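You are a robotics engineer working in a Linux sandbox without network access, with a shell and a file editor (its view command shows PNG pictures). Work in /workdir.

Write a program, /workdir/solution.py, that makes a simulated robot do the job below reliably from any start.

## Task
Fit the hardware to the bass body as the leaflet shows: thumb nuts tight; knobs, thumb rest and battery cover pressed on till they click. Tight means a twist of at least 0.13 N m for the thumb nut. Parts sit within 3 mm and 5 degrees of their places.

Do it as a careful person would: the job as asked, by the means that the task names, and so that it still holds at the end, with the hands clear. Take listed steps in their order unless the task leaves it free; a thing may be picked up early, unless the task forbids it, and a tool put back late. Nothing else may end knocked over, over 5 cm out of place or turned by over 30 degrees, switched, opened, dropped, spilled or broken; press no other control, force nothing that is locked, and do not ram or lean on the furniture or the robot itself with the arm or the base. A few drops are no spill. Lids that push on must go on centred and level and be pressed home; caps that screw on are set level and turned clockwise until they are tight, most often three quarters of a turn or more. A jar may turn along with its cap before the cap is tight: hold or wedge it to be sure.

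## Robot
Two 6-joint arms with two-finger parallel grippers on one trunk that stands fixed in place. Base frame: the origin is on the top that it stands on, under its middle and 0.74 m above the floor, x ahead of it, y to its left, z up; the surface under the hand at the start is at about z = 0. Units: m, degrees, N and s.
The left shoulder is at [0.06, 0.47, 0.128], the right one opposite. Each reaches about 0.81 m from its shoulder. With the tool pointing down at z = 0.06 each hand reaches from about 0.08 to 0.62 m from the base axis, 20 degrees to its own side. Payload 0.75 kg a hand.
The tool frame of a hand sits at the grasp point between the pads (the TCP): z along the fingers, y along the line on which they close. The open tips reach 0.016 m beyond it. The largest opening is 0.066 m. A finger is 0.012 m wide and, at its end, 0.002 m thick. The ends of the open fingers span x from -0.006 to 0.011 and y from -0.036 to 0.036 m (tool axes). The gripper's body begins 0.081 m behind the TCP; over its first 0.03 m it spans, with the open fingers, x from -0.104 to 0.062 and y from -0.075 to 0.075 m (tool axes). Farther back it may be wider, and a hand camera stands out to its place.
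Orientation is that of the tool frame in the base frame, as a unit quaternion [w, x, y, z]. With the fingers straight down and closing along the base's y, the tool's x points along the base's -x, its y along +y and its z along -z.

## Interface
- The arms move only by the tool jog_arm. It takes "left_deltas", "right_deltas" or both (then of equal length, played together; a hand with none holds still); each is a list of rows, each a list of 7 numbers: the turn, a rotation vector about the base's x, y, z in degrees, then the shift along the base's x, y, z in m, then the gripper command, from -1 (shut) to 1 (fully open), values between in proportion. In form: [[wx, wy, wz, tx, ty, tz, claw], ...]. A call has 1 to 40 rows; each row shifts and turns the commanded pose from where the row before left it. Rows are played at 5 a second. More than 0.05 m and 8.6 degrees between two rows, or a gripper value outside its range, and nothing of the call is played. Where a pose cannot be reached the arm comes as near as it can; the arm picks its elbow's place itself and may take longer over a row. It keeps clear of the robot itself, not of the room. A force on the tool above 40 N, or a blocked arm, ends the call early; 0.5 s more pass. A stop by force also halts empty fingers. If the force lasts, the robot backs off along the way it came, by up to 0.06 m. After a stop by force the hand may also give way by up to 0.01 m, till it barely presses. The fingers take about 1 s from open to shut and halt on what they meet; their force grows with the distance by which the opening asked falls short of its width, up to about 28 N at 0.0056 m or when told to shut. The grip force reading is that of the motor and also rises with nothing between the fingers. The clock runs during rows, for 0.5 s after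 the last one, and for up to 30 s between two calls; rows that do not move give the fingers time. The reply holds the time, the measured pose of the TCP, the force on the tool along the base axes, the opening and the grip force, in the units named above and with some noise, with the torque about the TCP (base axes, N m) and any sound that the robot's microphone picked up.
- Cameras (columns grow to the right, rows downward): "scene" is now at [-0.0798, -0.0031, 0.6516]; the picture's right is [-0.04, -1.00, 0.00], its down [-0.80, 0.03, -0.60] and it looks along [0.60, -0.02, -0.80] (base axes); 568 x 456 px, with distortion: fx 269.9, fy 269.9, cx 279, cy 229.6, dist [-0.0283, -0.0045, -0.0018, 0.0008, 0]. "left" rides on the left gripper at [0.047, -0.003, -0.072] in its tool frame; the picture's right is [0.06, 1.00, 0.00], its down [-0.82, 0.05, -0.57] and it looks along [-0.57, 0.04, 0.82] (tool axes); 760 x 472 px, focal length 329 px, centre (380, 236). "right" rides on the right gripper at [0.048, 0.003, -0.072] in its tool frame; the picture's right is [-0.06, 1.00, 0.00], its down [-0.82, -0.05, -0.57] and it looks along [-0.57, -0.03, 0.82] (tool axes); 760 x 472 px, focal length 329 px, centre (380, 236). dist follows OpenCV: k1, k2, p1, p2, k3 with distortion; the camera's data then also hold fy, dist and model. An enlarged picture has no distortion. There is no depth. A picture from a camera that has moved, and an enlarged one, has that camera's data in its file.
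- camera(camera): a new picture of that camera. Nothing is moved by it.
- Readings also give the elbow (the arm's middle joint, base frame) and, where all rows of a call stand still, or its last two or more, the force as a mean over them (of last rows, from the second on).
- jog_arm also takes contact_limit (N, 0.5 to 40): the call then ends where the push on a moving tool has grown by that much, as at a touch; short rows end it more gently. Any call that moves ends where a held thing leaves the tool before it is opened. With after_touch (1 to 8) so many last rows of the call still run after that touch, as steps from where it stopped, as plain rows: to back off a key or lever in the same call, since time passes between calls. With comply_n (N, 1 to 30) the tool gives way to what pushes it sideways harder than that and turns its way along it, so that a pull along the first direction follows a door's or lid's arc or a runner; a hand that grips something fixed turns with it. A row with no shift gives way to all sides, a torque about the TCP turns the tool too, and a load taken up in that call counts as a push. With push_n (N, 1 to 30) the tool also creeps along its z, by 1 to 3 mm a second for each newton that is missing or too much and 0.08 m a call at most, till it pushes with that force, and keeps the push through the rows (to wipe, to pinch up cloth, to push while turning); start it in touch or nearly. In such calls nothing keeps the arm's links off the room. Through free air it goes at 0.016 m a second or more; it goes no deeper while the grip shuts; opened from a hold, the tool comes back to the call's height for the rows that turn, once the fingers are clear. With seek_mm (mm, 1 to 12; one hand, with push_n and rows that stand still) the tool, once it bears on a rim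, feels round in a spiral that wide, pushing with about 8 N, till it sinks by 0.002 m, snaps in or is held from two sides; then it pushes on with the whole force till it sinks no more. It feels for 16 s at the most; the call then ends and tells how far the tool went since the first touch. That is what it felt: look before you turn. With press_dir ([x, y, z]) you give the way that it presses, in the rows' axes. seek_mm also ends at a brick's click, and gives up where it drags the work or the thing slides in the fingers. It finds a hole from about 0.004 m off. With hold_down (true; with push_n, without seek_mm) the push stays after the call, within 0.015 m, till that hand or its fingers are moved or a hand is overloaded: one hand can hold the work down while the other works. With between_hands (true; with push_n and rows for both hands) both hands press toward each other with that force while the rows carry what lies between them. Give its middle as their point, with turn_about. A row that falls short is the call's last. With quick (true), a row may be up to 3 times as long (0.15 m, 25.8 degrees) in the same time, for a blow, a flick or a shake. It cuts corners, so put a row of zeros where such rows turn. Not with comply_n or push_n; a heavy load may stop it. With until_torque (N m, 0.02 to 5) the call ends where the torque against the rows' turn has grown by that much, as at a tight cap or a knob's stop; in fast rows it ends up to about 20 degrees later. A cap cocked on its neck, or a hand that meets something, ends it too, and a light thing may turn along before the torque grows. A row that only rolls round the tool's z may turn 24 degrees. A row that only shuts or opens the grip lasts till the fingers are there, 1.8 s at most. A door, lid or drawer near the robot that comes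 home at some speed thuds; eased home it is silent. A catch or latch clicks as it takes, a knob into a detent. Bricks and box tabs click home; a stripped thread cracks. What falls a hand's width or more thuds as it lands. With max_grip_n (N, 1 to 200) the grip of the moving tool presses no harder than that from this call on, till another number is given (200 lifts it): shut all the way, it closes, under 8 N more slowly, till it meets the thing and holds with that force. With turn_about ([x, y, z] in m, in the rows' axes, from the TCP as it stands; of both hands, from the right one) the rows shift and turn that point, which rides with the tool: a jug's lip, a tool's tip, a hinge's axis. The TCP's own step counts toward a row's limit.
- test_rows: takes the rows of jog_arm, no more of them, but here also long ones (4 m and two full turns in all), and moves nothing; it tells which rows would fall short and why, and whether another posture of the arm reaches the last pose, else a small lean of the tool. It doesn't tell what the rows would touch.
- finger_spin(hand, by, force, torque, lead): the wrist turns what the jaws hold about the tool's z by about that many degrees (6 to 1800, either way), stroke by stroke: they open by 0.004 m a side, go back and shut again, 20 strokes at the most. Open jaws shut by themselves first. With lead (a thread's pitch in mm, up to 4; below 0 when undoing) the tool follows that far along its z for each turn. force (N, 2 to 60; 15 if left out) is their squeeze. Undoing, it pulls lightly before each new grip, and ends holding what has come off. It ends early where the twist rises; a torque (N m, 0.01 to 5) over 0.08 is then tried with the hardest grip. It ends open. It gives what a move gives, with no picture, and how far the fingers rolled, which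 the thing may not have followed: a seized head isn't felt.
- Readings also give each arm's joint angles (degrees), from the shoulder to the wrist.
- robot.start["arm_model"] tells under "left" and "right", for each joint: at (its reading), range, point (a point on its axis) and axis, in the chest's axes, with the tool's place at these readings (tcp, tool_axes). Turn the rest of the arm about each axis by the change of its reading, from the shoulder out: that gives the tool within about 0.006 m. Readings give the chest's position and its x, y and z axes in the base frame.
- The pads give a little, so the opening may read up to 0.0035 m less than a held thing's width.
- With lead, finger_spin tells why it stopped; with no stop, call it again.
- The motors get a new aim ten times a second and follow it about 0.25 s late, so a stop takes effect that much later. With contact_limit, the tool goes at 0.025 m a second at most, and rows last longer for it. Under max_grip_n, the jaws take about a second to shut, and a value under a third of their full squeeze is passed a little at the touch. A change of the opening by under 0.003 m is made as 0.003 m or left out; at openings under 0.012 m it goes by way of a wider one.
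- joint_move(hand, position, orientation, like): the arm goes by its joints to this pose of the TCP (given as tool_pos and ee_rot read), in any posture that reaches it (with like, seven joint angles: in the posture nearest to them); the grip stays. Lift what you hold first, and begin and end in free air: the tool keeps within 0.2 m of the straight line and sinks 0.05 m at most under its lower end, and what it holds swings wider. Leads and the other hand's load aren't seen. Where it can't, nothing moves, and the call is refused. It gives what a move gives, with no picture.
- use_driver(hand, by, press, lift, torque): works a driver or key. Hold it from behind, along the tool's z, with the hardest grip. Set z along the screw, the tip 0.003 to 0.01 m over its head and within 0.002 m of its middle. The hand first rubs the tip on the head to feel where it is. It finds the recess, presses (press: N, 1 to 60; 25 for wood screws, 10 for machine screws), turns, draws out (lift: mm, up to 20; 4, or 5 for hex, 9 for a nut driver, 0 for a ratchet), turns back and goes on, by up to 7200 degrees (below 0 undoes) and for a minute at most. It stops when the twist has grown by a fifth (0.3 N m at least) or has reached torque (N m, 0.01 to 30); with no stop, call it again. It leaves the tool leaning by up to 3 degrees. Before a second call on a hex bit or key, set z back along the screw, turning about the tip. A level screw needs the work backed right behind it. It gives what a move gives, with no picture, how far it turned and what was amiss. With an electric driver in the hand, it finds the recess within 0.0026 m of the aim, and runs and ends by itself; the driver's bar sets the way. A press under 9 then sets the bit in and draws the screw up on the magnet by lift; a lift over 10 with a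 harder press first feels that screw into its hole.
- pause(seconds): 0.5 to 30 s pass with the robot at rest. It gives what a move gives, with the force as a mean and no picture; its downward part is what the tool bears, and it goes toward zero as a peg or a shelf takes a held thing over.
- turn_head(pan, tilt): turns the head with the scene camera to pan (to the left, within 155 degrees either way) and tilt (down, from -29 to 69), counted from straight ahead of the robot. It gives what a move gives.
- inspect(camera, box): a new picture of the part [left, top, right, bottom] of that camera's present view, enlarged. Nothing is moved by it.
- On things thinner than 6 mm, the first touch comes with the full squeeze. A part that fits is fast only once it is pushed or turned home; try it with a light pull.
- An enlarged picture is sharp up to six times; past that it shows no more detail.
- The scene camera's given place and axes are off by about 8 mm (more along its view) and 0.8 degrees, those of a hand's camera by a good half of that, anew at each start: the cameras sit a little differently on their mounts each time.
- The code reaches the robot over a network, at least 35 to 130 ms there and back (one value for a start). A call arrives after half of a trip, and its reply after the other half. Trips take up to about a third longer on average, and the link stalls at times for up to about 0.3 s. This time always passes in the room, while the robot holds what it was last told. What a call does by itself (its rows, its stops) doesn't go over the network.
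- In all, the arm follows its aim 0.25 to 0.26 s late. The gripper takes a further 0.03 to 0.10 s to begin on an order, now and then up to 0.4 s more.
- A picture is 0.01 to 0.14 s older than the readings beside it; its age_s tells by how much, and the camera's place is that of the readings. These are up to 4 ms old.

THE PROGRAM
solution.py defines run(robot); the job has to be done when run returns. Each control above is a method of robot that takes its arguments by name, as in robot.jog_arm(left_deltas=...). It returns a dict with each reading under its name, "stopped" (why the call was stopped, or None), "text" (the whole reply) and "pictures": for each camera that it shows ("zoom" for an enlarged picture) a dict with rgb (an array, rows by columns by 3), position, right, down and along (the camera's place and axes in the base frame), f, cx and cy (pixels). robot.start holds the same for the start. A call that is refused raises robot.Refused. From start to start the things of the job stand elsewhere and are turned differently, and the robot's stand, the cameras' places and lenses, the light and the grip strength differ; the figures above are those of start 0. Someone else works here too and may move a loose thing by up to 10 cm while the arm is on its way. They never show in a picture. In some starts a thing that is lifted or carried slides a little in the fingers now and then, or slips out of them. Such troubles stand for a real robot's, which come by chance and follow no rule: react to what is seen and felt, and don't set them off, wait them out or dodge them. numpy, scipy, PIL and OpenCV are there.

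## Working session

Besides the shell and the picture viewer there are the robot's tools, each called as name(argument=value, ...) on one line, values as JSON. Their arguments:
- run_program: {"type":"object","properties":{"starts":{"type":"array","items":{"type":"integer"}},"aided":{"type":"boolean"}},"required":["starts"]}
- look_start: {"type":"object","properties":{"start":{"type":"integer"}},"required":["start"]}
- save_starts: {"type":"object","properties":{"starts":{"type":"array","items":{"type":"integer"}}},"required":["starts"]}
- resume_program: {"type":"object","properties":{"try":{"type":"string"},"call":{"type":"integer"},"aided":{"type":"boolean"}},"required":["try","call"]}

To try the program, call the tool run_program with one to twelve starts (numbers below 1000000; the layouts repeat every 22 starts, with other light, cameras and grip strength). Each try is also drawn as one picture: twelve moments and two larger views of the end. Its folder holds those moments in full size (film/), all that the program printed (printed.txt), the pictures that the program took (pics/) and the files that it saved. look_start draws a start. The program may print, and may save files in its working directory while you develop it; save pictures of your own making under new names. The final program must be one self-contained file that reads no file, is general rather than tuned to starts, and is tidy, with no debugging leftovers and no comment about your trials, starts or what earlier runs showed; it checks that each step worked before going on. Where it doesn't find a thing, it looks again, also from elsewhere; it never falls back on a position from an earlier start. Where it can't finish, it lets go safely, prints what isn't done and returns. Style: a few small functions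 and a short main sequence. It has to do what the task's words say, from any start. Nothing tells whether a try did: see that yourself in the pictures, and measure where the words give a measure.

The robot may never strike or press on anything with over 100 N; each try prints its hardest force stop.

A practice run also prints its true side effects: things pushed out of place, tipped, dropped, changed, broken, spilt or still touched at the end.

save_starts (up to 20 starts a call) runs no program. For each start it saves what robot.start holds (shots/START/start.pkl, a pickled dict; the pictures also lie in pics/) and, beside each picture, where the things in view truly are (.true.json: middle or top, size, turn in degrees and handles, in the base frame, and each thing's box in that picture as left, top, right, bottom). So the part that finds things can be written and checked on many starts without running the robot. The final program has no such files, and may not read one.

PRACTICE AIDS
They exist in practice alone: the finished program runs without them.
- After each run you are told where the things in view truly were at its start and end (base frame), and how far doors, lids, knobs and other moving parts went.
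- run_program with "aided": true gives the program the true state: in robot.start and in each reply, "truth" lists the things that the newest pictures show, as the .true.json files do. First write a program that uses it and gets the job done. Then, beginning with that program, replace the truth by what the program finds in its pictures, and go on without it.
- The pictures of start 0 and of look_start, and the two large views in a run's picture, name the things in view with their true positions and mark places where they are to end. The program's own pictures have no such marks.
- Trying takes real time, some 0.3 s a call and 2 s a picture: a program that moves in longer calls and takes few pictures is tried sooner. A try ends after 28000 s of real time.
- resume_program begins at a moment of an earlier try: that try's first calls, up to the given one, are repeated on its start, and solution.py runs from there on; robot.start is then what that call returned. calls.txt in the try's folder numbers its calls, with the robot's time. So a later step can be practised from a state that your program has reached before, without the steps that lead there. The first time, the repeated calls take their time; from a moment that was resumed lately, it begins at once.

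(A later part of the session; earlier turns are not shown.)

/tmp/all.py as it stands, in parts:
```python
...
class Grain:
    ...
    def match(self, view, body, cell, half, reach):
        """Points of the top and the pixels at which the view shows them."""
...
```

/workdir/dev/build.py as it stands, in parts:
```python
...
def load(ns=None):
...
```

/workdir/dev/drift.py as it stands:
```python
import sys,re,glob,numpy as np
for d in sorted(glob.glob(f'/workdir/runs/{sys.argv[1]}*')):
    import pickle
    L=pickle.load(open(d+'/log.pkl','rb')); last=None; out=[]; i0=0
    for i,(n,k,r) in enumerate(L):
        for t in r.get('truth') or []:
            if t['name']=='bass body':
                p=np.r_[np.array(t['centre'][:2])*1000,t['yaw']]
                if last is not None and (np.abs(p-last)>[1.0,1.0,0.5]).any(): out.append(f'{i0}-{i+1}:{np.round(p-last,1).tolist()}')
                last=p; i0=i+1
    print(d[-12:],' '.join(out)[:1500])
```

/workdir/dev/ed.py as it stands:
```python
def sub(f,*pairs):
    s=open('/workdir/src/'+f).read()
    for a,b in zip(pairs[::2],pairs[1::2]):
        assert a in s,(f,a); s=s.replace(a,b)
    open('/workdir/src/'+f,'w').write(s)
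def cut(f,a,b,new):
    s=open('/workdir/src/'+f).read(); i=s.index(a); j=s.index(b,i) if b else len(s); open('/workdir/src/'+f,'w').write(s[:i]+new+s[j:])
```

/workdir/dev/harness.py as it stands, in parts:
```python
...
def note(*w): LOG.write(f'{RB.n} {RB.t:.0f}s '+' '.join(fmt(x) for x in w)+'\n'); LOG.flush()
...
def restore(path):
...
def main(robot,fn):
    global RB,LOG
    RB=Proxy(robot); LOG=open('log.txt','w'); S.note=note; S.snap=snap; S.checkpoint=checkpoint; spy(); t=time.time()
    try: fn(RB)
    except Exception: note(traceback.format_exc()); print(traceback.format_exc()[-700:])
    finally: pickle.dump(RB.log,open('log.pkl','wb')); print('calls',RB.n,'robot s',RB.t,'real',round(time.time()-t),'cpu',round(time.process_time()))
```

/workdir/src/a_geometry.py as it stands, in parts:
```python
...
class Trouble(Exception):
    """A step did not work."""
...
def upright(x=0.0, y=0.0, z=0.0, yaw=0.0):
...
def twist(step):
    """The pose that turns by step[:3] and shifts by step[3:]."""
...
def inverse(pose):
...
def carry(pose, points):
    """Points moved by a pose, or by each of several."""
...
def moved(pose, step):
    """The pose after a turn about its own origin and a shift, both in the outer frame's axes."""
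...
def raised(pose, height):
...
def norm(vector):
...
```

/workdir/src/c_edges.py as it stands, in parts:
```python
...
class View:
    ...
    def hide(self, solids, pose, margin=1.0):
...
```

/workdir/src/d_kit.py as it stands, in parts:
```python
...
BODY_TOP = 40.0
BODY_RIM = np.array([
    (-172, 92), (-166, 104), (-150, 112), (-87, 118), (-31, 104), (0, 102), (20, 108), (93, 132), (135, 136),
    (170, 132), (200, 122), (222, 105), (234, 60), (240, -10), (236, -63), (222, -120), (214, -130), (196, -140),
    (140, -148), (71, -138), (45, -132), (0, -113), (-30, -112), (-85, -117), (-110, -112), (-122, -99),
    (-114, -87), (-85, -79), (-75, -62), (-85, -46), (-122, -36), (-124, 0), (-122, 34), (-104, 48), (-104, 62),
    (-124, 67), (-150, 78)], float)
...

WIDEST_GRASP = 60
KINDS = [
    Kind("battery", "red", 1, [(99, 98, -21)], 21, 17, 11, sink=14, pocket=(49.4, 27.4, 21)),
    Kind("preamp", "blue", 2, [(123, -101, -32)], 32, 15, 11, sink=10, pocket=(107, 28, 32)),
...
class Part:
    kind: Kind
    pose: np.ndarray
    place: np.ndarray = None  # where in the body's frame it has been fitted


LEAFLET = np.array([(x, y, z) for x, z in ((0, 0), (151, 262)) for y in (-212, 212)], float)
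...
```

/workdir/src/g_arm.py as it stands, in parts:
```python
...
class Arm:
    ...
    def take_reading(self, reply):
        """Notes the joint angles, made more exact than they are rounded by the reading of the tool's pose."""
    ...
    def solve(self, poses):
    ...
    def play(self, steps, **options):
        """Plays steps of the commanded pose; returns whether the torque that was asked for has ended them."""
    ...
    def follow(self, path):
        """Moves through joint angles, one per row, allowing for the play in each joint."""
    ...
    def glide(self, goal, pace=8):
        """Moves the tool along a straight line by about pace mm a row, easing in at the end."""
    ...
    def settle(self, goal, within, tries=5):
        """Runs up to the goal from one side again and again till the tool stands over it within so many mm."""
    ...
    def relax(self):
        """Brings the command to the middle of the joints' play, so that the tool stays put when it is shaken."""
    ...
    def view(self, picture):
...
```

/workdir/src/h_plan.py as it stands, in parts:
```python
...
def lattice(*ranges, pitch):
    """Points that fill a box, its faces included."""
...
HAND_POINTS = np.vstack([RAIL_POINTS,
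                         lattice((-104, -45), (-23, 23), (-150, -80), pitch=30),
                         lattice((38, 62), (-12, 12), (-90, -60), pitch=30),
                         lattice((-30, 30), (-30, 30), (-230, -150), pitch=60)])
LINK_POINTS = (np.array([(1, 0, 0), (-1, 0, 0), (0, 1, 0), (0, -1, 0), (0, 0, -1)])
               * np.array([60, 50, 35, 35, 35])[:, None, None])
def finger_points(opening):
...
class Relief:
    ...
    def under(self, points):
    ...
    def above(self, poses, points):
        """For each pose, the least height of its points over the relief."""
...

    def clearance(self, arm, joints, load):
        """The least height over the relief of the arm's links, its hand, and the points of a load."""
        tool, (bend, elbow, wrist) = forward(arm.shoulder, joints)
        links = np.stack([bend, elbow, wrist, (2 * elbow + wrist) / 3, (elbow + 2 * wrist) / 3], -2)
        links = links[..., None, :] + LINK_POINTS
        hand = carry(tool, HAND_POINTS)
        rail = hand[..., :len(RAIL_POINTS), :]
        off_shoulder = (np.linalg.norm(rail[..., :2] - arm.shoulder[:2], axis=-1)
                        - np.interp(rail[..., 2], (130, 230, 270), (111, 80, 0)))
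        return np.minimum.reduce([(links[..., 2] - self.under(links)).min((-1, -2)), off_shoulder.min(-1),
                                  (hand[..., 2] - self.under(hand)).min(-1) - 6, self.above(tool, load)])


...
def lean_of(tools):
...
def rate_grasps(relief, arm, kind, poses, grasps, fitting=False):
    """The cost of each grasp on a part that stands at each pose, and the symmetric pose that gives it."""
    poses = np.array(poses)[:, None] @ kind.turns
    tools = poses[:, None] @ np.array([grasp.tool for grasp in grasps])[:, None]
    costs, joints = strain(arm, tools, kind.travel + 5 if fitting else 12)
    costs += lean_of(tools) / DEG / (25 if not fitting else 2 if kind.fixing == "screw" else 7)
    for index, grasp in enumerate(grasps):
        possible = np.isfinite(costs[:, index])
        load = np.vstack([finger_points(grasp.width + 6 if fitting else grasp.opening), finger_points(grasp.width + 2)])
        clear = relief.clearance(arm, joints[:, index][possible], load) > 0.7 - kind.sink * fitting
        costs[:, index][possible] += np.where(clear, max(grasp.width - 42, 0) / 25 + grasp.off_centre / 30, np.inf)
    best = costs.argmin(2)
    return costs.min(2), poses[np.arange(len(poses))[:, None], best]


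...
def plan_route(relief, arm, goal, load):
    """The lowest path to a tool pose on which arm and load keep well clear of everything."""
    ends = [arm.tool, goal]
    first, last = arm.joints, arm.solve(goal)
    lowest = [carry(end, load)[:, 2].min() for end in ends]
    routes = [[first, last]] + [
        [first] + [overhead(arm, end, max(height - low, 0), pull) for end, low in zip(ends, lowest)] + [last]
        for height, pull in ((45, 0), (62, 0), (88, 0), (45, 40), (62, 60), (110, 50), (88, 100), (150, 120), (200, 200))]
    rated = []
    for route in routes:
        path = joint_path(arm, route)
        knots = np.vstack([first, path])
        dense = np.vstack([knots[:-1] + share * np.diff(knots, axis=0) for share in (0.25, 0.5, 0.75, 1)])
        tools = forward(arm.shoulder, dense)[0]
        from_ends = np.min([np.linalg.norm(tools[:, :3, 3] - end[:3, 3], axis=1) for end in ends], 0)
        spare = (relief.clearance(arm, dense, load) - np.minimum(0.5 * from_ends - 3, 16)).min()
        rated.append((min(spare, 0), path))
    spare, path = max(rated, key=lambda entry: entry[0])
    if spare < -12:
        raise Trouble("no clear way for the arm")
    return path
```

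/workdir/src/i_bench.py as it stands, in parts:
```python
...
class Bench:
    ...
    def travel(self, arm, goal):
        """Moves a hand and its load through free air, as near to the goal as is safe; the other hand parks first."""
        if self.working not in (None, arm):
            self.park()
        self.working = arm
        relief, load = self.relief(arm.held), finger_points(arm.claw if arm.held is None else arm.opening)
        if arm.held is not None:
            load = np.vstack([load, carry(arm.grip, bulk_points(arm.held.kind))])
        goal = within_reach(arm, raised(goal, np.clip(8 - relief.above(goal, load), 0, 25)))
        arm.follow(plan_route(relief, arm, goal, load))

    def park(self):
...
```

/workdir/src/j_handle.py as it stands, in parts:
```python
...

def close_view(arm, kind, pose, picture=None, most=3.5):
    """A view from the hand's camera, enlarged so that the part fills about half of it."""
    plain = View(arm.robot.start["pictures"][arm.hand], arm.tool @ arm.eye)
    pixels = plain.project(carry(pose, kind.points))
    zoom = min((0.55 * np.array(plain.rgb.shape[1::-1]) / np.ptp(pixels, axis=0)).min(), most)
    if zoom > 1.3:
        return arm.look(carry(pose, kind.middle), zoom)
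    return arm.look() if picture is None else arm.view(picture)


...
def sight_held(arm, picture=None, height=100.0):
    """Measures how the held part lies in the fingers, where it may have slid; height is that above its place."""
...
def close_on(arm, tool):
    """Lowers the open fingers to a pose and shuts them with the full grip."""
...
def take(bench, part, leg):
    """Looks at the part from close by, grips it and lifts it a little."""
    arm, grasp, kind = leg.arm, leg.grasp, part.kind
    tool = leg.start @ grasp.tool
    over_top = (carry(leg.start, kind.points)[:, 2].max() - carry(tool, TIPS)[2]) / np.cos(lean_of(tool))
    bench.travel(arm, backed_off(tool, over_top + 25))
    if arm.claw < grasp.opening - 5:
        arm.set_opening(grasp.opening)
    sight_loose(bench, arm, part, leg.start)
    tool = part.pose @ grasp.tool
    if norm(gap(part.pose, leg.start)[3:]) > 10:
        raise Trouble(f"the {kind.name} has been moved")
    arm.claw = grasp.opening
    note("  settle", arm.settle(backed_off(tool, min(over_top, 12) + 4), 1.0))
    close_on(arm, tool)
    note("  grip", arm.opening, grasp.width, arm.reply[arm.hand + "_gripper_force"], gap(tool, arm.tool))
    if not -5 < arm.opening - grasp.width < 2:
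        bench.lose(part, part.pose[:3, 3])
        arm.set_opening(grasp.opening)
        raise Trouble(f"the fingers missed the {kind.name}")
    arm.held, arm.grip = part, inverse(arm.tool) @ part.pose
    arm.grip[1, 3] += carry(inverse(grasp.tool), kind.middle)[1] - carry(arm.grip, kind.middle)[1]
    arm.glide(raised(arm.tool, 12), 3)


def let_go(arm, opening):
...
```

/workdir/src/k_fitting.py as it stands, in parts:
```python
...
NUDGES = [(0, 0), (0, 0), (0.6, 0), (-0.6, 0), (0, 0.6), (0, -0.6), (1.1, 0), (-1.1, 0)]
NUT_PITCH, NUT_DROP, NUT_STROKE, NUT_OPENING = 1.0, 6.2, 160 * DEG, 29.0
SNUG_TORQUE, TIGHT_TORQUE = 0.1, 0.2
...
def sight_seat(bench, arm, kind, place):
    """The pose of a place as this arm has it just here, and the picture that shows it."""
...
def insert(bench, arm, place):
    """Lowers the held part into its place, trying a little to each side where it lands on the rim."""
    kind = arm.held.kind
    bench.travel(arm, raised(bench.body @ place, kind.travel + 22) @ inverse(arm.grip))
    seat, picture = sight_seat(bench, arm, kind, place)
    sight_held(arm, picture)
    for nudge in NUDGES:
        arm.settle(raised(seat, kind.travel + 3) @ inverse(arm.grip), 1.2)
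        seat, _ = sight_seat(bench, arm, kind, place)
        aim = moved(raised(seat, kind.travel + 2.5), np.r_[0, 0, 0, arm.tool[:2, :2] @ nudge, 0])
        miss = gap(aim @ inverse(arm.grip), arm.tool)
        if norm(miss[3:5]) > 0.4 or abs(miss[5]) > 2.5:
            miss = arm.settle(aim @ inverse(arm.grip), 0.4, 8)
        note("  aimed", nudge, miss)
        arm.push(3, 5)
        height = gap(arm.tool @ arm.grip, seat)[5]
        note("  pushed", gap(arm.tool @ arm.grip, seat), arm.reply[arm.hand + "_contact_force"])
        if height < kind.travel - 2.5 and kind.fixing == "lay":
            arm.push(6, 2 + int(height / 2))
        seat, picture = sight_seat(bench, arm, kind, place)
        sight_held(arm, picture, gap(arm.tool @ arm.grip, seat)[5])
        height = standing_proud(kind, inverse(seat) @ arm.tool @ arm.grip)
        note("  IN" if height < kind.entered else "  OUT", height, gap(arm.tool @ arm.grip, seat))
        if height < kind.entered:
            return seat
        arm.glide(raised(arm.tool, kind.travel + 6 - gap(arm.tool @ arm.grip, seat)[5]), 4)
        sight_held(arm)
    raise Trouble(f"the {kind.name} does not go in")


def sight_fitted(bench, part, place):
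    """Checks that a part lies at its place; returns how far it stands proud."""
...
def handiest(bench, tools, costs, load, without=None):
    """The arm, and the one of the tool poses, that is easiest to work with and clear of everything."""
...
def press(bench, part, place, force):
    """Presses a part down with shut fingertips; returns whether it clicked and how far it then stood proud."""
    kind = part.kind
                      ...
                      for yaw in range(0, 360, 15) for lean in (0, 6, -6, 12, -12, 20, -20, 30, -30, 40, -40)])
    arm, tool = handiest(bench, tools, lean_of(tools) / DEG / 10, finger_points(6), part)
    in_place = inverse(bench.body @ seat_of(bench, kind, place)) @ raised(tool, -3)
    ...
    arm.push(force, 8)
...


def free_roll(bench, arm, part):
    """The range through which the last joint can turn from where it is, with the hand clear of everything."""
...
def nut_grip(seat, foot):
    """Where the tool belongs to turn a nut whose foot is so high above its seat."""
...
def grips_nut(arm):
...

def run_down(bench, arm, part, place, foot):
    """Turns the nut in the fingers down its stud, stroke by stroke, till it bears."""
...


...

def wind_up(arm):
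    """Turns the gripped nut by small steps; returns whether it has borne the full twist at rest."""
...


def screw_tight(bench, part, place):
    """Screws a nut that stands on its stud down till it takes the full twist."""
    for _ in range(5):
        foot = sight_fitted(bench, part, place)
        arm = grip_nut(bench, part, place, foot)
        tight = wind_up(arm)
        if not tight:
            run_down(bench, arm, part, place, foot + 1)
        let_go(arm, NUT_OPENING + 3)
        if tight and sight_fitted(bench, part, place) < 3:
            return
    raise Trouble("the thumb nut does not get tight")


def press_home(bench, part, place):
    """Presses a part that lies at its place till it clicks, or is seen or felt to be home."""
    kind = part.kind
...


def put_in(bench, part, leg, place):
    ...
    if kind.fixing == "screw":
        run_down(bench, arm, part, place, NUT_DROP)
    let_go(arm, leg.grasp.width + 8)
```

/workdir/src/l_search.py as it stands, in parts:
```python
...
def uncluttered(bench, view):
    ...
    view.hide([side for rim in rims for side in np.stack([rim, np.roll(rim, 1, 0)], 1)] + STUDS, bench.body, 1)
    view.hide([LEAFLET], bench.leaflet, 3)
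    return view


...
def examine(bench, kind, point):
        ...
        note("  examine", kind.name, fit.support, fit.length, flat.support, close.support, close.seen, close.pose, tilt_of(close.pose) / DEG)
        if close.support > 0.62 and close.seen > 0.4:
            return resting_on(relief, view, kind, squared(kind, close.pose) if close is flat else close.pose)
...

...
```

View /tmp/a.png

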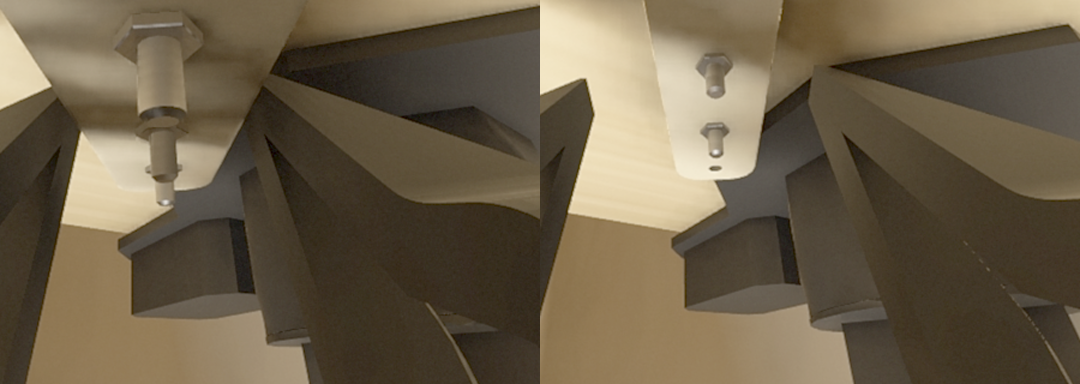

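View /workdir/runs/025_start31/film.png

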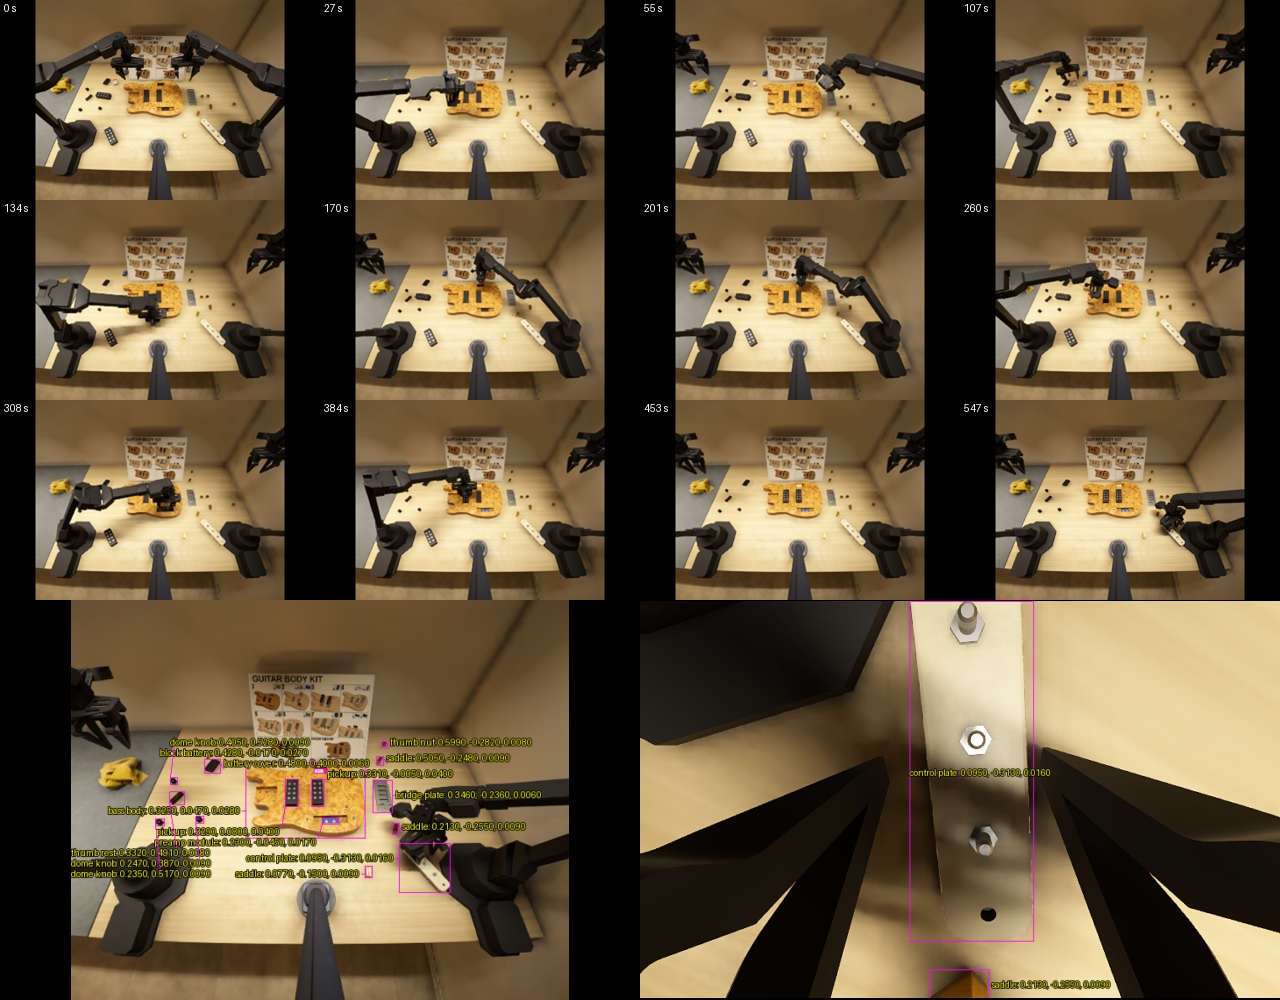

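```bash
cd /workdir/dev; python3 - <<'E'
from ed import *
sub('d_kit.py','''    place: np.ndarray = None  # where in the body's frame it has been fitted
''','''    place: np.ndarray = None  # where in the body's frame it has been fitted
    foot: float = NUT_DROP  # of a nut: how far it has still to be screwed down, counted by its turns
''','''WIDEST_GRASP = 60
''','''WIDEST_GRASP = 60
NUT_PITCH, NUT_DROP = 1.0, 6.2
''')
sub('k_fitting.py','NUT_PITCH, NUT_DROP, NUT_STROKE, NUT_OPENING = 1.0, 6.2, 160 * DEG, 29.0','NUT_STROKE, NUT_OPENING = 160 * DEG, 29.0')
cut('k_fitting.py','def run_down(','def wind_up(','''def regrip(bench, arm, part, place, roll):
    """Turns the open fingers back round the nut and shuts them again; returns False if the hand has strayed."""
    seat, _ = sight_seat(bench, arm, part.kind, place)
    goal = nut_grip(seat, part.foot)
    note("  after", goal - arm.tool[:3, 3])
    if carry(inverse(seat) @ arm.tool, TIPS)[2] < 7.5:
        return False
    arm.claw = NUT_OPENING
    arm.roll(roll, wait=3)
    miss = goal - arm.tool[:3, 3]
    note("  regrip", np.r_[0, 0, 0, 0.7 * miss])
    if max(norm(miss[:2]), abs(miss[2])) > 3.5:
        return False
    arm.claw = 0
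    arm.play([np.r_[0.5 * np.cross(arm.tool[:3, 2], -seat[:3, 2]), 0.6 * miss]] + [np.zeros(6)] * 4)
    return grips_nut(arm)


def run_down(bench, arm, part, place, strokes):
    """Turns the gripped nut down its stud by up to so many strokes; returns whether it has come to bear."""
    first, last = free_roll(bench, arm, part)
    note("  roll", first / DEG, last / DEG)
    arm.relax()
    for stroke in range(strokes):
        if stroke and not regrip(bench, arm, part, place, first):
            break
        roll = arm.read[5]
        free = part.foot > 0.6 + (last - roll) / (2 * np.pi) * NUT_PITCH
        snug = arm.roll(last, (23.5 if free else 8.1) * DEG, until_torque=SNUG_TORQUE, max_grip_n=18 if free else 200)
        part.foot -= (arm.read[5] - roll) / (2 * np.pi) * NUT_PITCH
        note("  stroke", part.foot, arm.opening, arm.reply[arm.hand + "_ft_torque"], arm.read[5] / DEG, snug)
        if snug:
            return True
    return False


def grip_nut(bench, part, place):
    """Comes down on a nut that stands on its stud and grips it, with room left to turn it."""
    point = nut_grip(bench.body @ place, part.foot)
    tools = np.array([upright(*point, yaw * DEG) @ FINGERS_DOWN for yaw in range(0, 360, 10)])
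    ahead = tools[:, None] @ np.array([upright(yaw=roll) for roll in (0.4, 0.8, 1.2)])
    relief = bench.relief(part)
    costs = 3.0 * (relief.above(ahead, HAND_POINTS).min(1) < 6) + relief.lack_of_grain(tools)
    arm, tool = handiest(bench, tools, costs, finger_points(NUT_OPENING), part)
    tool = tool @ upright(yaw=min(90 * DEG - arm.solve(tool)[5], 0))
    bench.travel(arm, raised(tool, 25))
    tool[:3, 3] = nut_grip(sight_seat(bench, arm, part.kind, place)[0], part.foot)
    arm.claw = NUT_OPENING + 3
    note("  settle", arm.settle(raised(tool, 9), 0.8))
    close_on(arm, tool)
    note("  grip", arm.opening, gap(tool, arm.tool))
    if not grips_nut(arm):
        raise Trouble("the fingers missed the thumb nut")
    return arm


''')
cut('k_fitting.py','def screw_tight(','def press_home(','''def screw_tight(bench, part, place):
    """Screws a nut that stands on its stud down till it takes the full twist."""
    snug, tight = part.foot < 0.5, False
    for _ in range(12):
        foot = sight_fitted(bench, part, place)
        if tight and foot < 3:
            return
        part.foot = np.clip(part.foot, foot - 2.5, foot + 2.5)
        arm = grip_nut(bench, part, place)
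        tight = snug and wind_up(arm)
        snug = tight or run_down(bench, arm, part, place, 12)
        let_go(arm, NUT_OPENING + 3)
    raise Trouble("the thumb nut does not get tight")


''')
sub('k_fitting.py','run_down(bench, arm, part, place, NUT_DROP)','run_down(bench, arm, part, place, 1)',
'''    sight_held(arm, picture)
    for nudge in NUDGES:
''','''    sight_held(arm, picture)
    if bench.relief(arm.held).above(raised(seat, kind.entered - 1) @ inverse(arm.grip), finger_points(arm.opening)) < 0:
        raise Trouble(f"the {kind.name} lies too deep in the fingers")
    for nudge in NUDGES:
''',
'''    arm, tool = handiest(bench, tools, lean_of(tools) / DEG / 10, finger_points(6), part)''',
'''    costs = lean_of(tools) / DEG / 10 + bench.relief().lack_of_grain(tools)
    arm, tool = handiest(bench, tools, costs, finger_points(6), part)''')
sub('h_plan.py','''    def clearance(self, arm, joints, load):''','''    def lack_of_grain(self, tools):
        """A cost for tool poses from which the hand's camera sees little of the body's bare top."""
        bare = np.mean(self.under(carry(tools, SEEN_POINTS)) == BODY_TOP, -1)
        return 10 * np.maximum(0.2 - bare, 0)

    def clearance(self, arm, joints, load):''',
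'''LINK_POINTS = (''','''SEEN_POINTS = lattice((-10, 45), (-110, 110), (30, 30), pitch=14)
LINK_POINTS = (''',
'''    for index, grasp in enumerate(grasps):
        possible''','''    if fitting:
        costs += relief.lack_of_grain(tools)
    for index, grasp in enumerate(grasps):
        possible''')
sub('j_handle.py','''    arm.glide(raised(arm.tool, 12), 3)
''','''    nearest = min(carry(part.pose, kind.points)[:, :2] - arm.shoulder[:2], key=norm)
    outward = np.r_[0, 0, 0, nearest * max(SHOULDER_BULGE / norm(nearest) - 1, 0), 0]
    part.pose = moved(part.pose, outward)
    arm.glide(raised(moved(arm.tool, outward), 12), 3)
''','''def close_view(''','''SHOULDER_BULGE = 120  # a part nearer to a shoulder's axis than this is drawn out as it is lifted


def close_view(''')
sub('i_bench.py','''        arm.follow(plan_route(relief, arm, goal, load))
''','''        path = plan_route(relief, arm, goal, load)
        if path is None:
            arm.mishaps.append(goal)
            raise Trouble("no clear way for the arm")
        arm.follow(path)
''')
sub('h_plan.py','''    if spare < -12:
        raise Trouble("no clear way for the arm")
    return path''','''    return path if spare > -12 else None''','''keep well clear of everything."""''','''keep well clear of everything, or None."""''')
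sub('l_search.py','''    view.hide([LEAFLET], bench.leaflet, 3)
    return view
''','''    view.hide([np.insert(side, 2, z, axis=1) for side in np.stack([BODY_RIM, np.roll(BODY_RIM, 1, 0)], 1)
               for z in (-3, -BODY_TOP)], bench.body, 4)
    view.hide([LEAFLET], bench.leaflet, 3)
    return view
''','close.seen > 0.4:','close.seen > 0.5:')
E
cat > tgrain.py <<'E'
import harness as H
from harness import *
import glob,re
class R: pass
out=[]
for d in sorted(glob.glob('/workdir/runs/02[24]*')):
    H.RB=R(); L=pickle.load(open(d+'/log.pkl','rb')); last=None; seen=set()
    for l in open(d+'/log.txt'):
        m=re.match(r'(\d+) \d+s CK (\d+)',l)
        if m: b=restore(d+f'/ck_{m[2]}.pkl'); rel=b.relief(); ck=m[2]
        m=re.match(r'(\d+) \d+s\s+body (\d+)',l)
        if m and L[int(m[1])-1][0]=='camera':
            i=int(m[1])-1; a=b.arms[L[i][1]['camera']=='right']
            while 'right_tool_pos' not in L[i][2]: i-=1
            a.take_reading(L[i][2]); T=a.tool; out.append((np.mean(rel.under(carry(T,SEEN_POINTS))==40),int(m[2]),int(ck)))
o=np.array(out)
for lo in np.arange(0,0.6,0.05):
    s=o[(o[:,0]>=lo)&(o[:,0]<lo+.05)]
    if len(s): print('%.2f'%lo,len(s),np.percentile(s[:,1],[0,5,50]).round())
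E
python3 tgrain.py
```

```text
0.15 4 [149. 151. 188.]
0.20 11 [106. 116. 191.]
0.25 33 [  0.  17. 135.]
0.30 79 [20. 29. 83.]
0.35 142 [  0.  58. 124.]
0.40 114 [ 36.  73. 170.]
0.45 36 [ 41.  76. 198.]
0.50 34 [ 66.  87. 280.]
0.55 47 [ 29.  51. 240.]
```

```bash
cd /workdir/dev; python3 - <<'E'
s=open('tgrain.py').read()
s=s.replace("out.append((np.mean(rel.under(carry(T,SEEN_POINTS))==40),int(m[2]),int(ck)))","out.append((np.mean((rel.under(carry(T,SP)[:,None]+OFF)==40).all(1)),int(m[2]),int(ck),T[2,3]))")
s=s.replace("out=[]","out=[]; SP=lattice((-4,44),(-120,120),(35,35),pitch=12); OFF=np.array([(9,9,0),(9,-9,0),(-9,9,0),(-9,-9,0)])")
s+="print(o[o[:,1]<35].round(2))"
open('tgrain.py','w').write(s)
E
python3 tgrain.py
```

```text
0.00 23 [  0.   2. 182.]
0.05 69 [ 20.  29. 126.]
0.10 100 [ 34.  47. 125.]
0.15 131 [  0.  64. 123.]
0.20 90 [ 19.  69. 181.]
0.25 19 [ 51.  69. 191.]
0.30 40 [ 64. 100. 226.]
0.35 7 [103. 132. 260.]
0.40 15 [216. 218. 240.]
0.45 18 [29. 41. 76.]
0.50 25 [178. 217. 277.]
0.55 6 [169. 190. 327.]
[[  0.08  34.     8.    70.11]
 [  0.07  30.     8.    68.98]
 [  0.08  32.     8.    70.38]
 [  0.07  34.     8.    69.01]
 [  0.12  34.    10.    69.63]
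 [  0.16   0.    13.   100.12]
 [  0.48  29.     5.    98.15]
 [  0.07  29.     7.    73.76]
 [  0.09  31.     7.    73.84]
 [  0.07  20.     8.    71.64]
 [  0.05  23.     8.    68.84]
 [  0.06  32.     8.    72.04]
 [  0.07  31.     8.    73.19]
 [  0.07  28.     8.    71.97]
 [  0.07  29.     8.    72.88]
 [  0.07  25.     8.    72.34]
 [  0.     0.     7.    98.61]
 [  0.     0.     7.    98.61]
 [  0.17   0.     8.    67.52]
 [  0.1   33.     8.    89.14]
 [  0.2   19.    10.    69.83]]
```

```bash
cd /workdir/dev; python3 - <<'E'
from ed import *
sub('h_plan.py','''        bare = np.mean(self.under(carry(tools, SEEN_POINTS)) == BODY_TOP, -1)
        return 10 * np.maximum(0.2 - bare, 0)''','''        patches = carry(tools, SEEN_POINTS)[..., None, :] + lattice((-9, 9), (-9, 9), (0, 0), pitch=18)
        return 15 * np.maximum(0.1 - (self.under(patches) == BODY_TOP).all(-1).mean(-1), 0)''',
'lattice((-10, 45), (-110, 110), (30, 30), pitch=14)','lattice((-4, 44), (-120, 120), (35, 35), pitch=12)')
s=open('harness.py').read()
s=s.replace("'cpu',round(time.process_time()))","'cpu',round(time.process_time()),'MB',__import__('resource').getrusage(0).ru_maxrss//1024)")
open('harness.py','w').write(s)
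E
cat >> tplan.py <<'E'
print('MB',__import__('resource').getrusage(0).ru_maxrss//1024)
E
python3 tplan.py 24 26 28 31 33; cp /tmp/full.py ../solution.py
```

```text
24 5 [382.  63.] -90  bay:L0R8, prp:L0, pip:L0,L24R0, coe:R0, bre:R0, tht:R0,R0,R0,R0, sae:R0,R0,R0,R4, knb:L0,L0,L0R0, tht:L0, bar:L0R8,
26 5 [264.   3.] -3  bay:L0, prp:L0R0, pip:L0,L0, coe:R8, bre:R8, tht:R0,R0,R0,R0L0, sae:R0,R8,R8,R0L4, knb:L0R0,L0R0,L0R0, tht:L0, bar:L16,
28 4 [282.  35.] -88  bay:L0R0, prp:L0R0, pip:L0,L0, coe:R40o61R0, bre:R0, tht:R0,R0,R0,R8R0, sae:R0,R24R0,R0,R0, knb:L0,L0,L8R0, tht:L0, bar:L0R0,
31 4 [330.  81.] -89  bay:L16, prp:L24L0, pip:L0,L0, coe:R16L0, bre:R0, tht:R0,R0,R0,R0, sae:R0,R0,R0,R0, knb:L0,L0,L4, tht:L0, bar:L8,
33 6 [253.  29.] 0  bay:L8, prp:L0R0, pip:L0,L0, coe:R0, bre:R16, tht:R0,R0,R24R0,R0L0, sae:R8,R16,R0L0,R0L0, knb:L0R0,L32R0,L0R0, tht:L0, bar:L0,
MB 335
```

```bash
cd /workdir; (while true; do free -m | awk '/Mem/{print strftime("%H:%M:%S"),$3,$7}'; sleep 10; done > /tmp/mem.txt 2>&1 &)
```

```text
(no output)
```

run_program(starts=[28,31,22,27,33,32], aided=true)

```text
start 28: the program ran to its end; ended at 2354 s after 1275 calls; force stops 0; side effects: none; picture: runs/026_start28/film.png
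truly, at the start (base frame, m): bass body middle [0.277, 0.001, 0.028], turned -88.0 degrees; pickup middle [0.431, 0.407, 0.014], turned 9.0 degrees; pickup middle [0.33, 0.469, 0.014], turned -111.0 degrees; preamp module middle [0.481, 0.213, 0.009], turned 53.0 degrees; block battery middle [0.236, 0.37, 0.009], turned 180.0 degrees; bridge plate middle [0.229, -0.282, 0.006], turned 73.0 degrees; saddle middle [0.567, -0.333, 0.009], turned -169.0 degrees; saddle middle [0.111, -0.316, 0.009], turned 3.0 degrees; saddle middle [0.588, -0.413, 0.009], turned -94.0 degrees; saddle middle [0.467, -0.443, 0.009], turned 129.0 degrees; control plate middle [0.199, -0.435, 0.016], turned 108.0 degrees; battery cover middle [0.562, 0.284, 0.006], turned 172.0 degrees; thumb rest middle [0.161, 0.245, 0.008], turned 174.0 degrees; dome knob middle [0.447, 0.315, 0.009], turned 134.0 degrees; dome knob middle [0.606, 0.234, 0.009], turned 111.0 degrees; dome knob middle [0.155, 0.316, 0.009], turned -54.0 degrees
truly, at the end (base frame, m): bass body middle [0.272, -0.006, 0.028], turned -90.0 degrees; pickup middle [0.276, 0.028, 0.04], turned 90.0 degrees; pickup middle [0.276, -0.057, 0.04], turned -90.0 degrees; bridge plate middle [0.276, -0.149, 0.046], turned 90.0 degrees; saddle middle [0.267, -0.148, 0.053], turned -90.0 degrees; saddle middle [0.247, -0.148, 0.053], turned 90.0 degrees; saddle middle [0.304, -0.149, 0.053], turned 90.0 degrees; saddle middle [0.285, -0.149, 0.053], turned 90.0 degrees; control plate middle [0.175, -0.094, 0.044], turned -90.0 degrees; battery cover middle [0.374, -0.071, 0.043], turned 90.0 degrees; thumb rest middle [0.346, 0.013, 0.048], turned 90.0 degrees; dome knob middle [0.175, -0.094, 0.059], turned 44.0 degrees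; dome knob middle [0.175, -0.132, 0.059], turned -12.0 degrees; dome knob middle [0.176, -0.056, 0.059], turned -54.0 degrees; thumb nut middle [0.218, -0.149, 0.053], turned -69.0 degrees; thumb nut middle [0.175, -0.023, 0.056], turned -11.0 degrees
All parts are fitted.
calls 1275 robot s 2354.2 real 2480 cpu 153 MB 417

start 31: the program ran to its end; ended at 1984 s after 1001 calls; force stops 0; side effects: none; picture: runs/026_start31/film.png
truly, at the start (base frame, m): bass body middle [0.325, 0.047, 0.028], turned -89.0 degrees; pickup middle [0.343, 0.385, 0.014], turned -8.0 degrees; pickup middle [0.066, 0.27, 0.014], turned -56.0 degrees; preamp module middle [0.58, 0.269, 0.009], turned 172.0 degrees; block battery middle [0.474, 0.331, 0.009], turned 18.0 degrees; bridge plate middle [0.346, -0.236, 0.006], turned -91.0 degrees; saddle middle [0.077, -0.15, 0.009], turned -2.0 degrees; saddle middle [0.213, -0.255, 0.009], turned -21.0 degrees; saddle middle [0.264, -0.348, 0.009], turned -3.0 degrees; saddle middle [0.505, -0.248, 0.009], turned 146.0 degrees; control plate middle [0.098, -0.317, 0.016], turned -146.0 degrees; battery cover middle [0.48, 0.4, 0.006], turned -19.0 degrees; thumb rest middle [0.332, 0.491, 0.008], turned -30.0 degrees; dome knob middle [0.247, 0.387, 0.009], turned -24.0 degrees; dome knob middle [0.405, 0.528, 0.009], turned -110.0 degrees; dome knob middle [0.235, 0.517, 0.009], turned 164.0 degrees
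truly, at the end (base frame, m): bass body middle [0.321, 0.042, 0.028], turned -89.0 degrees; pickup middle [0.324, 0.076, 0.04], turned 91.0 degrees; pickup middle [0.326, -0.009, 0.04], turned 91.0 degrees; block battery middle [0.424, -0.021, 0.027], turned -89.0 degrees; bridge plate middle [0.329, -0.101, 0.046], turned -89.0 degrees; saddle middle [0.357, -0.1, 0.053], turned -89.0 degrees; saddle middle [0.3, -0.101, 0.053], turned 91.0 degrees; saddle middle [0.338, -0.101, 0.053], turned -89.0 degrees; saddle middle [0.319, -0.101, 0.053], turned -89.0 degrees; control plate middle [0.227, -0.049, 0.044], turned -89.0 degrees; battery cover middle [0.425, -0.021, 0.043], turned -89.0 degrees; thumb rest middle [0.395, 0.062, 0.048], turned -89.0 degrees; dome knob middle [0.226, -0.011, 0.059], turned -115.0 degrees; dome knob middle [0.227, -0.087, 0.059], turned -168.0 degrees; dome knob middle [0.227, -0.049, 0.059], turned 75.0 degrees; thumb nut middle [0.27, -0.102, 0.053], turned 125.0 degrees
All parts are fitted.
calls 1001 robot s 1984.3 real 2104 cpu 124 MB 438

start 22: the program ran to its end; ended at 1896 s after 989 calls; force stops 0; side effects: none; picture: runs/026_start22/film.png
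truly, at the start (base frame, m): bass body middle [0.379, 0.005, 0.028], turned -90.0 degrees; pickup middle [0.262, 0.397, 0.014], turned -105.0 degrees; pickup middle [0.397, 0.438, 0.014], turned 21.0 degrees; preamp module middle [0.596, 0.351, 0.009], turned -68.0 degrees; block battery middle [0.57, 0.476, 0.009], turned -88.0 degrees; bridge plate middle [0.384, -0.313, 0.006], turned -78.0 degrees; saddle middle [0.358, -0.389, 0.009], turned -141.0 degrees; saddle middle [0.319, -0.449, 0.009], turned -68.0 degrees; saddle middle [0.493, -0.273, 0.009], turned 152.0 degrees; saddle middle [0.319, -0.553, 0.009], turned 113.0 degrees; control plate middle [0.103, -0.216, 0.016], turned -54.0 degrees; battery cover middle [0.664, 0.175, 0.006], turned 88.0 degrees; thumb rest middle [0.292, 0.265, 0.008], turned -115.0 degrees; dome knob middle [0.159, 0.258, 0.009], turned 24.0 degrees; dome knob middle [0.34, 0.247, 0.009], turned -77.0 degrees; dome knob middle [0.655, 0.408, 0.009], turned 101.0 degrees
truly, at the end (base frame, m): bass body middle [0.378, 0.003, 0.028], turned -90.0 degrees; pickup middle [0.383, 0.037, 0.04], turned -90.0 degrees; pickup middle [0.382, -0.048, 0.04], turned -90.0 degrees; block battery middle [0.48, -0.063, 0.027], turned -90.0 degrees; bridge plate middle [0.382, -0.14, 0.046], turned -90.0 degrees; saddle middle [0.373, -0.14, 0.053], turned -90.0 degrees; saddle middle [0.392, -0.14, 0.053], turned -90.0 degrees; saddle middle [0.354, -0.14, 0.053], turned 90.0 degrees; saddle middle [0.411, -0.141, 0.053], turned 90.0 degrees; control plate middle [0.281, -0.086, 0.044], turned -90.0 degrees; battery cover middle [0.48, -0.063, 0.043], turned 90.0 degrees; thumb rest middle [0.453, 0.021, 0.048], turned -90.0 degrees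; dome knob middle [0.281, -0.086, 0.059], turned 176.0 degrees; dome knob middle [0.282, -0.048, 0.059], turned 139.0 degrees; dome knob middle [0.281, -0.124, 0.059], turned -138.0 degrees; thumb nut middle [0.281, -0.158, 0.056], turned 177.0 degrees
All parts are fitted.
calls 989 robot s 1896.0 real 2133 cpu 120 MB 340

start 27: the program ran to its end; ended at 190 s after 86 calls; force stops 0; side effects: none; picture: runs/026_start27/film.png
truly, at the start (base frame, m): bass body middle [0.367, -0.018, 0.028], turned -87.0 degrees; pickup middle [0.278, 0.248, 0.014], turned -113.0 degrees; pickup middle [0.293, 0.352, 0.014], turned -114.0 degrees; preamp module middle [0.393, 0.45, 0.009], turned 139.0 degrees; block battery middle [0.275, 0.471, 0.009], turned -85.0 degrees; bridge plate middle [0.518, -0.444, 0.006], turned 127.0 degrees; saddle middle [0.156, -0.119, 0.009], turned 79.0 degrees; saddle middle [0.402, -0.499, 0.009], turned -166.0 degrees; saddle middle [0.671, -0.334, 0.009], turned 45.0 degrees; saddle middle [0.325, -0.408, 0.009], turned 43.0 degrees; control plate middle [0.255, -0.527, 0.016], turned -114.0 degrees; battery cover middle [0.495, 0.359, 0.006], turned 148.0 degrees; thumb rest middle [0.425, 0.266, 0.008], turned 6.0 degrees; dome knob middle [0.079, 0.151, 0.009], turned 62.0 degrees; dome knob middle [0.543, 0.241, 0.009], turned -141.0 degrees; dome knob middle [0.374, 0.225, 0.009], turned -97.0 degrees
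truly, at the end (base frame, m): bass body middle [0.368, -0.019, 0.028], turned -87.0 degrees; pickup middle [0.278, 0.248, 0.014], turned -113.0 degrees; pickup middle [0.293, 0.352, 0.014], turned -114.0 degrees; preamp module middle [0.393, 0.45, 0.009], turned 139.0 degrees; block battery middle [0.219, 0.0, 0.009], turned -120.0 degrees; bridge plate middle [0.518, -0.444, 0.006], turned 127.0 degrees; saddle middle [0.156, -0.119, 0.009], turned 79.0 degrees; saddle middle [0.402, -0.499, 0.009], turned -166.0 degrees; saddle middle [0.671, -0.334, 0.009], turned 45.0 degrees; saddle middle [0.325, -0.408, 0.009], turned 43.0 degrees; control plate middle [0.255, -0.527, 0.016], turned -114.0 degrees; battery cover middle [0.495, 0.359, 0.006], turned 148.0 degrees; thumb rest middle [0.425, 0.266, 0.008], turned 6.0 degrees; dome knob middle [0.079, 0.151, 0.009], turned 62.0 degrees; dome knob middle [0.543, 0.241, 0.009], turned -141.0 degrees; dome knob middle [0.374, 0.225, 0.009], turned -97.0 degrees
Not fitted: battery, preamp, pickup, pickup, control plate, bridge plate, thumb nut, thumb nut, thumb nut, thumb nut, saddle, saddle, saddle, saddle, knob, knob, knob, thumb rest, battery cover
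calls 86 robot s 190.1 real 263 cpu 66 MB 374

start 33: the program ran to its end; ended at 2447 s after 1279 calls; force stops 0; side effects: none; picture: runs/026_start33/film.png
truly, at the start (base frame, m): bass body middle [0.287, 0.023, 0.028], turned 0.0 degrees; pickup middle [0.373, 0.241, 0.014], turned 149.0 degrees; pickup middle [0.382, 0.399, 0.014], turned 173.0 degrees; preamp module middle [0.216, 0.293, 0.009], turned -35.0 degrees; block battery middle [0.556, 0.237, 0.009], turned -17.0 degrees; bridge plate middle [0.419, -0.186, 0.006], turned -80.0 degrees; saddle middle [0.38, -0.468, 0.009], turned 60.0 degrees; saddle middle [0.146, -0.349, 0.009], turned -73.0 degrees; saddle middle [0.528, -0.514, 0.009], turned -101.0 degrees; saddle middle [0.394, -0.307, 0.009], turned -143.0 degrees; control plate middle [0.144, -0.23, 0.016], turned -173.0 degrees; battery cover middle [0.573, 0.336, 0.006], turned 50.0 degrees; thumb rest middle [0.481, 0.317, 0.008], turned 89.0 degrees; dome knob middle [0.467, 0.245, 0.009], turned 168.0 degrees; dome knob middle [0.538, 0.423, 0.009], turned -122.0 degrees; dome knob middle [0.671, 0.238, 0.009], turned 133.0 degrees
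truly, at the end (base frame, m): bass body middle [0.295, 0.026, 0.028], turned -5.0 degrees; pickup middle [0.262, 0.032, 0.04], turned 175.0 degrees; pickup middle [0.347, 0.025, 0.04], turned 175.0 degrees; block battery middle [0.368, 0.122, 0.027], turned -5.0 degrees; bridge plate middle [0.438, 0.018, 0.046], turned -5.0 degrees; saddle middle [0.38, -0.468, 0.009], turned 60.0 degrees; saddle middle [0.146, -0.349, 0.009], turned -73.0 degrees; saddle middle [0.528, -0.514, 0.009], turned -101.0 degrees; saddle middle [0.394, -0.307, 0.009], turned -143.0 degrees; control plate middle [0.377, -0.078, 0.044], turned 175.0 degrees; battery cover middle [0.573, 0.336, 0.006], turned 50.0 degrees; thumb rest middle [0.481, 0.317, 0.008], turned 89.0 degrees; dome knob middle [0.467, 0.245, 0.009], turned 168.0 degrees; dome knob middle [0.538, 0.423, 0.009], turned -122.0 degrees; dome knob middle [0.671, 0.238, 0.009], turned 133.0 degrees; thumb nut middle [0.448, -0.084, 0.056], turned 145.0 degrees
Not fitted: thumb nut, thumb nut, saddle, saddle, saddle, saddle, knob, knob, knob, thumb rest, battery cover
calls 1279 robot s 2447.4 real 2320 cpu 271 MB 438

start 32: the program ran to its end; ended at 2117 s after 1096 calls; force stops 0; side effects: none; picture: runs/026_start32/film.png
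truly, at the start (base frame, m): bass body middle [0.356, 0.032, 0.028], turned -88.0 degrees; pickup middle [0.36, 0.333, 0.014], turned -172.0 degrees; pickup middle [0.141, 0.288, 0.014], turned 77.0 degrees; preamp module middle [0.439, 0.537, 0.009], turned 89.0 degrees; block battery middle [0.312, 0.448, 0.009], turned -20.0 degrees; bridge plate middle [0.114, -0.181, 0.006], turned 136.0 degrees; saddle middle [0.449, -0.358, 0.009], turned 172.0 degrees; saddle middle [0.424, -0.489, 0.009], turned 168.0 degrees; saddle middle [0.228, -0.215, 0.009], turned 167.0 degrees; saddle middle [0.313, -0.328, 0.009], turned 72.0 degrees; control plate middle [0.24, -0.431, 0.016], turned 99.0 degrees; battery cover middle [0.665, 0.314, 0.006], turned -62.0 degrees; thumb rest middle [0.498, 0.351, 0.008], turned -158.0 degrees; dome knob middle [0.503, 0.439, 0.009], turned -41.0 degrees; dome knob middle [0.24, 0.321, 0.009], turned -159.0 degrees; dome knob middle [0.526, 0.272, 0.009], turned 49.0 degrees
truly, at the end (base frame, m): bass body middle [0.348, 0.022, 0.028], turned -89.0 degrees; pickup middle [0.352, 0.056, 0.04], turned -89.0 degrees; pickup middle [0.354, -0.029, 0.04], turned 91.0 degrees; block battery middle [0.452, -0.041, 0.027], turned -89.0 degrees; bridge plate middle [0.355, -0.121, 0.046], turned 91.0 degrees; saddle middle [0.365, -0.12, 0.053], turned 91.0 degrees; saddle middle [0.384, -0.12, 0.053], turned 91.0 degrees; saddle middle [0.327, -0.121, 0.053], turned -89.0 degrees; saddle middle [0.345, -0.121, 0.053], turned 91.0 degrees; control plate middle [0.253, -0.069, 0.044], turned 91.0 degrees; battery cover middle [0.452, -0.041, 0.043], turned -89.0 degrees; thumb rest middle [0.422, 0.042, 0.048], turned 91.0 degrees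; dome knob middle [0.254, -0.107, 0.059], turned -64.0 degrees; dome knob middle [0.253, -0.031, 0.059], turned 112.0 degrees; dome knob middle [0.253, -0.069, 0.059], turned -100.0 degrees; thumb nut middle [0.252, 0.003, 0.056], turned 142.0 degrees
All parts are fitted.
calls 1096 robot s 2116.9 real 2343 cpu 128 MB 295
```

```bash
cd /workdir; python3 dev/rep.py 026; sort -k2 -n /tmp/mem.txt | tail -1
```

```text
026_start22 1891s | 0@45 bayL0~ bayR4 P0 | 1@97 prpL0~ prpR0 P0 | 2@146 pipL0 | 3@170 pipL0~ pipR0 | 4@204 coeR0 | 5@224 breR0 | 6@245 thtR0 TT7 | 7@339 thtR0 TT9 | 8@419 thtR0 TF12 TT12 | 9@554 thtR0 <554:thumb nut no clear way for arm> thtR0 <559:thumb nut no clear way for arm> thtR0 <564:thumb nut no clear way for arm> thtR0 <569:thumb nut no clear way for arm> thtR4~ thtR0 TT2 | 10@682 saeR0 | 11@707 saeR0 | 12@730 saeR0 | 13@753 saeR4 | 14@777 knbL0 P1 | 15@811 knbL0~ knbR0 P1 | 16@858 knbL8~ knbR0 P1 | 17@905 thtL8 P1 | 18@938 barL32~ barR4 P1
026_start27 190s | 0@45 bayL0~ bayR0 <65:battery fingers missed battery> ex <81:battery no hand can take battery> <86:battery no hand can take battery>
026_start28 2349s | 0@47 bayL0~ bayR0 P0 | 1@102 prpL0~ prpR0 P0 | 2@153 pipL0 | 3@180 pipL0 | 4@198 coeR40~ coeR0 | 5@231 breR0 | 6@254 thtR0 TT7 | 7@338 thtR0 <371:thumb nut body is not where it was> <397:thumb nut body is not where it was> <420:thumb nut body is not where it was> <444:thumb nut body is not where it was> <467:thumb nut body is not where it was> <492:thumb nut body is not where it was> <516:thumb nut body is not where it was> <541:thumb nut body is not where it was> <564:thumb nut body is not where it was> <587:thumb nut body is not where it was> <612:thumb nut body is not where it was> <637:thumb nut body is not where it was> TT11 | 8@676 thtR0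 TT6 | 9@760 thtR16~ thtR0 TT12 | 10@865 saeR4 <865:saddle no clear way for arm> saeR4 <870:saddle no clear way for arm> saeR4 <875:saddle no clear way for arm> saeR4 <880:saddle no clear way for arm> saeR4 <885:saddle no clear way for arm> saeR4 <890:saddle no clear way for arm> saeR32~ saeR0 | 11@934 saeR24~ saeR0 | 12@979 saeR0 | 13@1002 saeR0~ saeR0 | 14@1041 knbL0 P1 | 15@1078 knbL4 P1 | 16@1113 knbL4~ knbR0 P1 | 17@1166 thtL0 P1 | 18@1202 barL0~ barR0 <1227:battery cover lies too deep in fingers> barR0 P1
026_start31 1979s | 0@45 bayL0~ bayR0 <66:battery battery is not where it was> ex bayR0 P0 | 1@124 prpL24~ prpL0 P0 | 2@171 pipL0 | 3@195 pipL0 | 4@222 coeR24~ coeL0 | 5@262 breR0 | 6@285 thtR0 TT5 | 7@373 thtR0 TT10 | 8@459 thtR0 <468:thumb nut hand does not get there> thtR0 TT5 | 9@566 thtR0 TT12 | 10@682 saeR0 | 11@704 saeR0 | 12@732 saeR0 | 13@758 saeR0 | 14@786 knbL0 P1 | 15@824 knbL0 P1 | 16@859 knbL4 P1 | 17@900 thtL0 P1 | 18@942 barL0~ barR0 P1
026_start32 2112s | 0@45 bayL0~ bayR8 P0 | 1@107 prpL0 P0 | 2@149 pipL0 | 3@175 pipL0 | 4@203 coeR0 | 5@225 breR0 | 6@250 thtR0 TT6 | 7@352 thtR0 <387:thumb nut body is not where it was> TF12 TT4 | 8@478 thtR0 TT5 | 9@568 thtR0 TT4 | 10@666 saeR0 | 11@694 saeR0 | 12@719 saeR0 o | 13@759 saeR0 | 14@789 knbL0 o P1 | 15@846 knbL0 o P1 | 16@905 knbL0~ knbR0 o P1 | 17@974 thtL0 P1 | 18@1018 barL32~ barR4 <1043:battery cover lies too deep in fingers> barR4 P1
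026_start33 2436s | 0@45 bayL8 <52:battery fingers missed battery> ex bayL16 <75:battery fingers missed battery> ex bayL24~ bayL0 P0 | 1@138 prpL0~ prpR0 P0 | 2@199 pipL0 | 3@224 pipL0 | 4@247 coeR0 | 5@270 breR0~ breL4 o | 6@332 thtR0 TT12 | 7@488 thtR0 <590:thumb nut hand does not get there> <622:thumb nut hand does not get there> TT9 | 8@672 thtR24~ thtR0 <716:humb nut thumb nut is not at its place> ex thtL0~ <859:humb nut thumb nut is not where it was> ex thtL8~ <999:humb nut thumb nut is not where it was> ex
21:58:51 1599 2385
```

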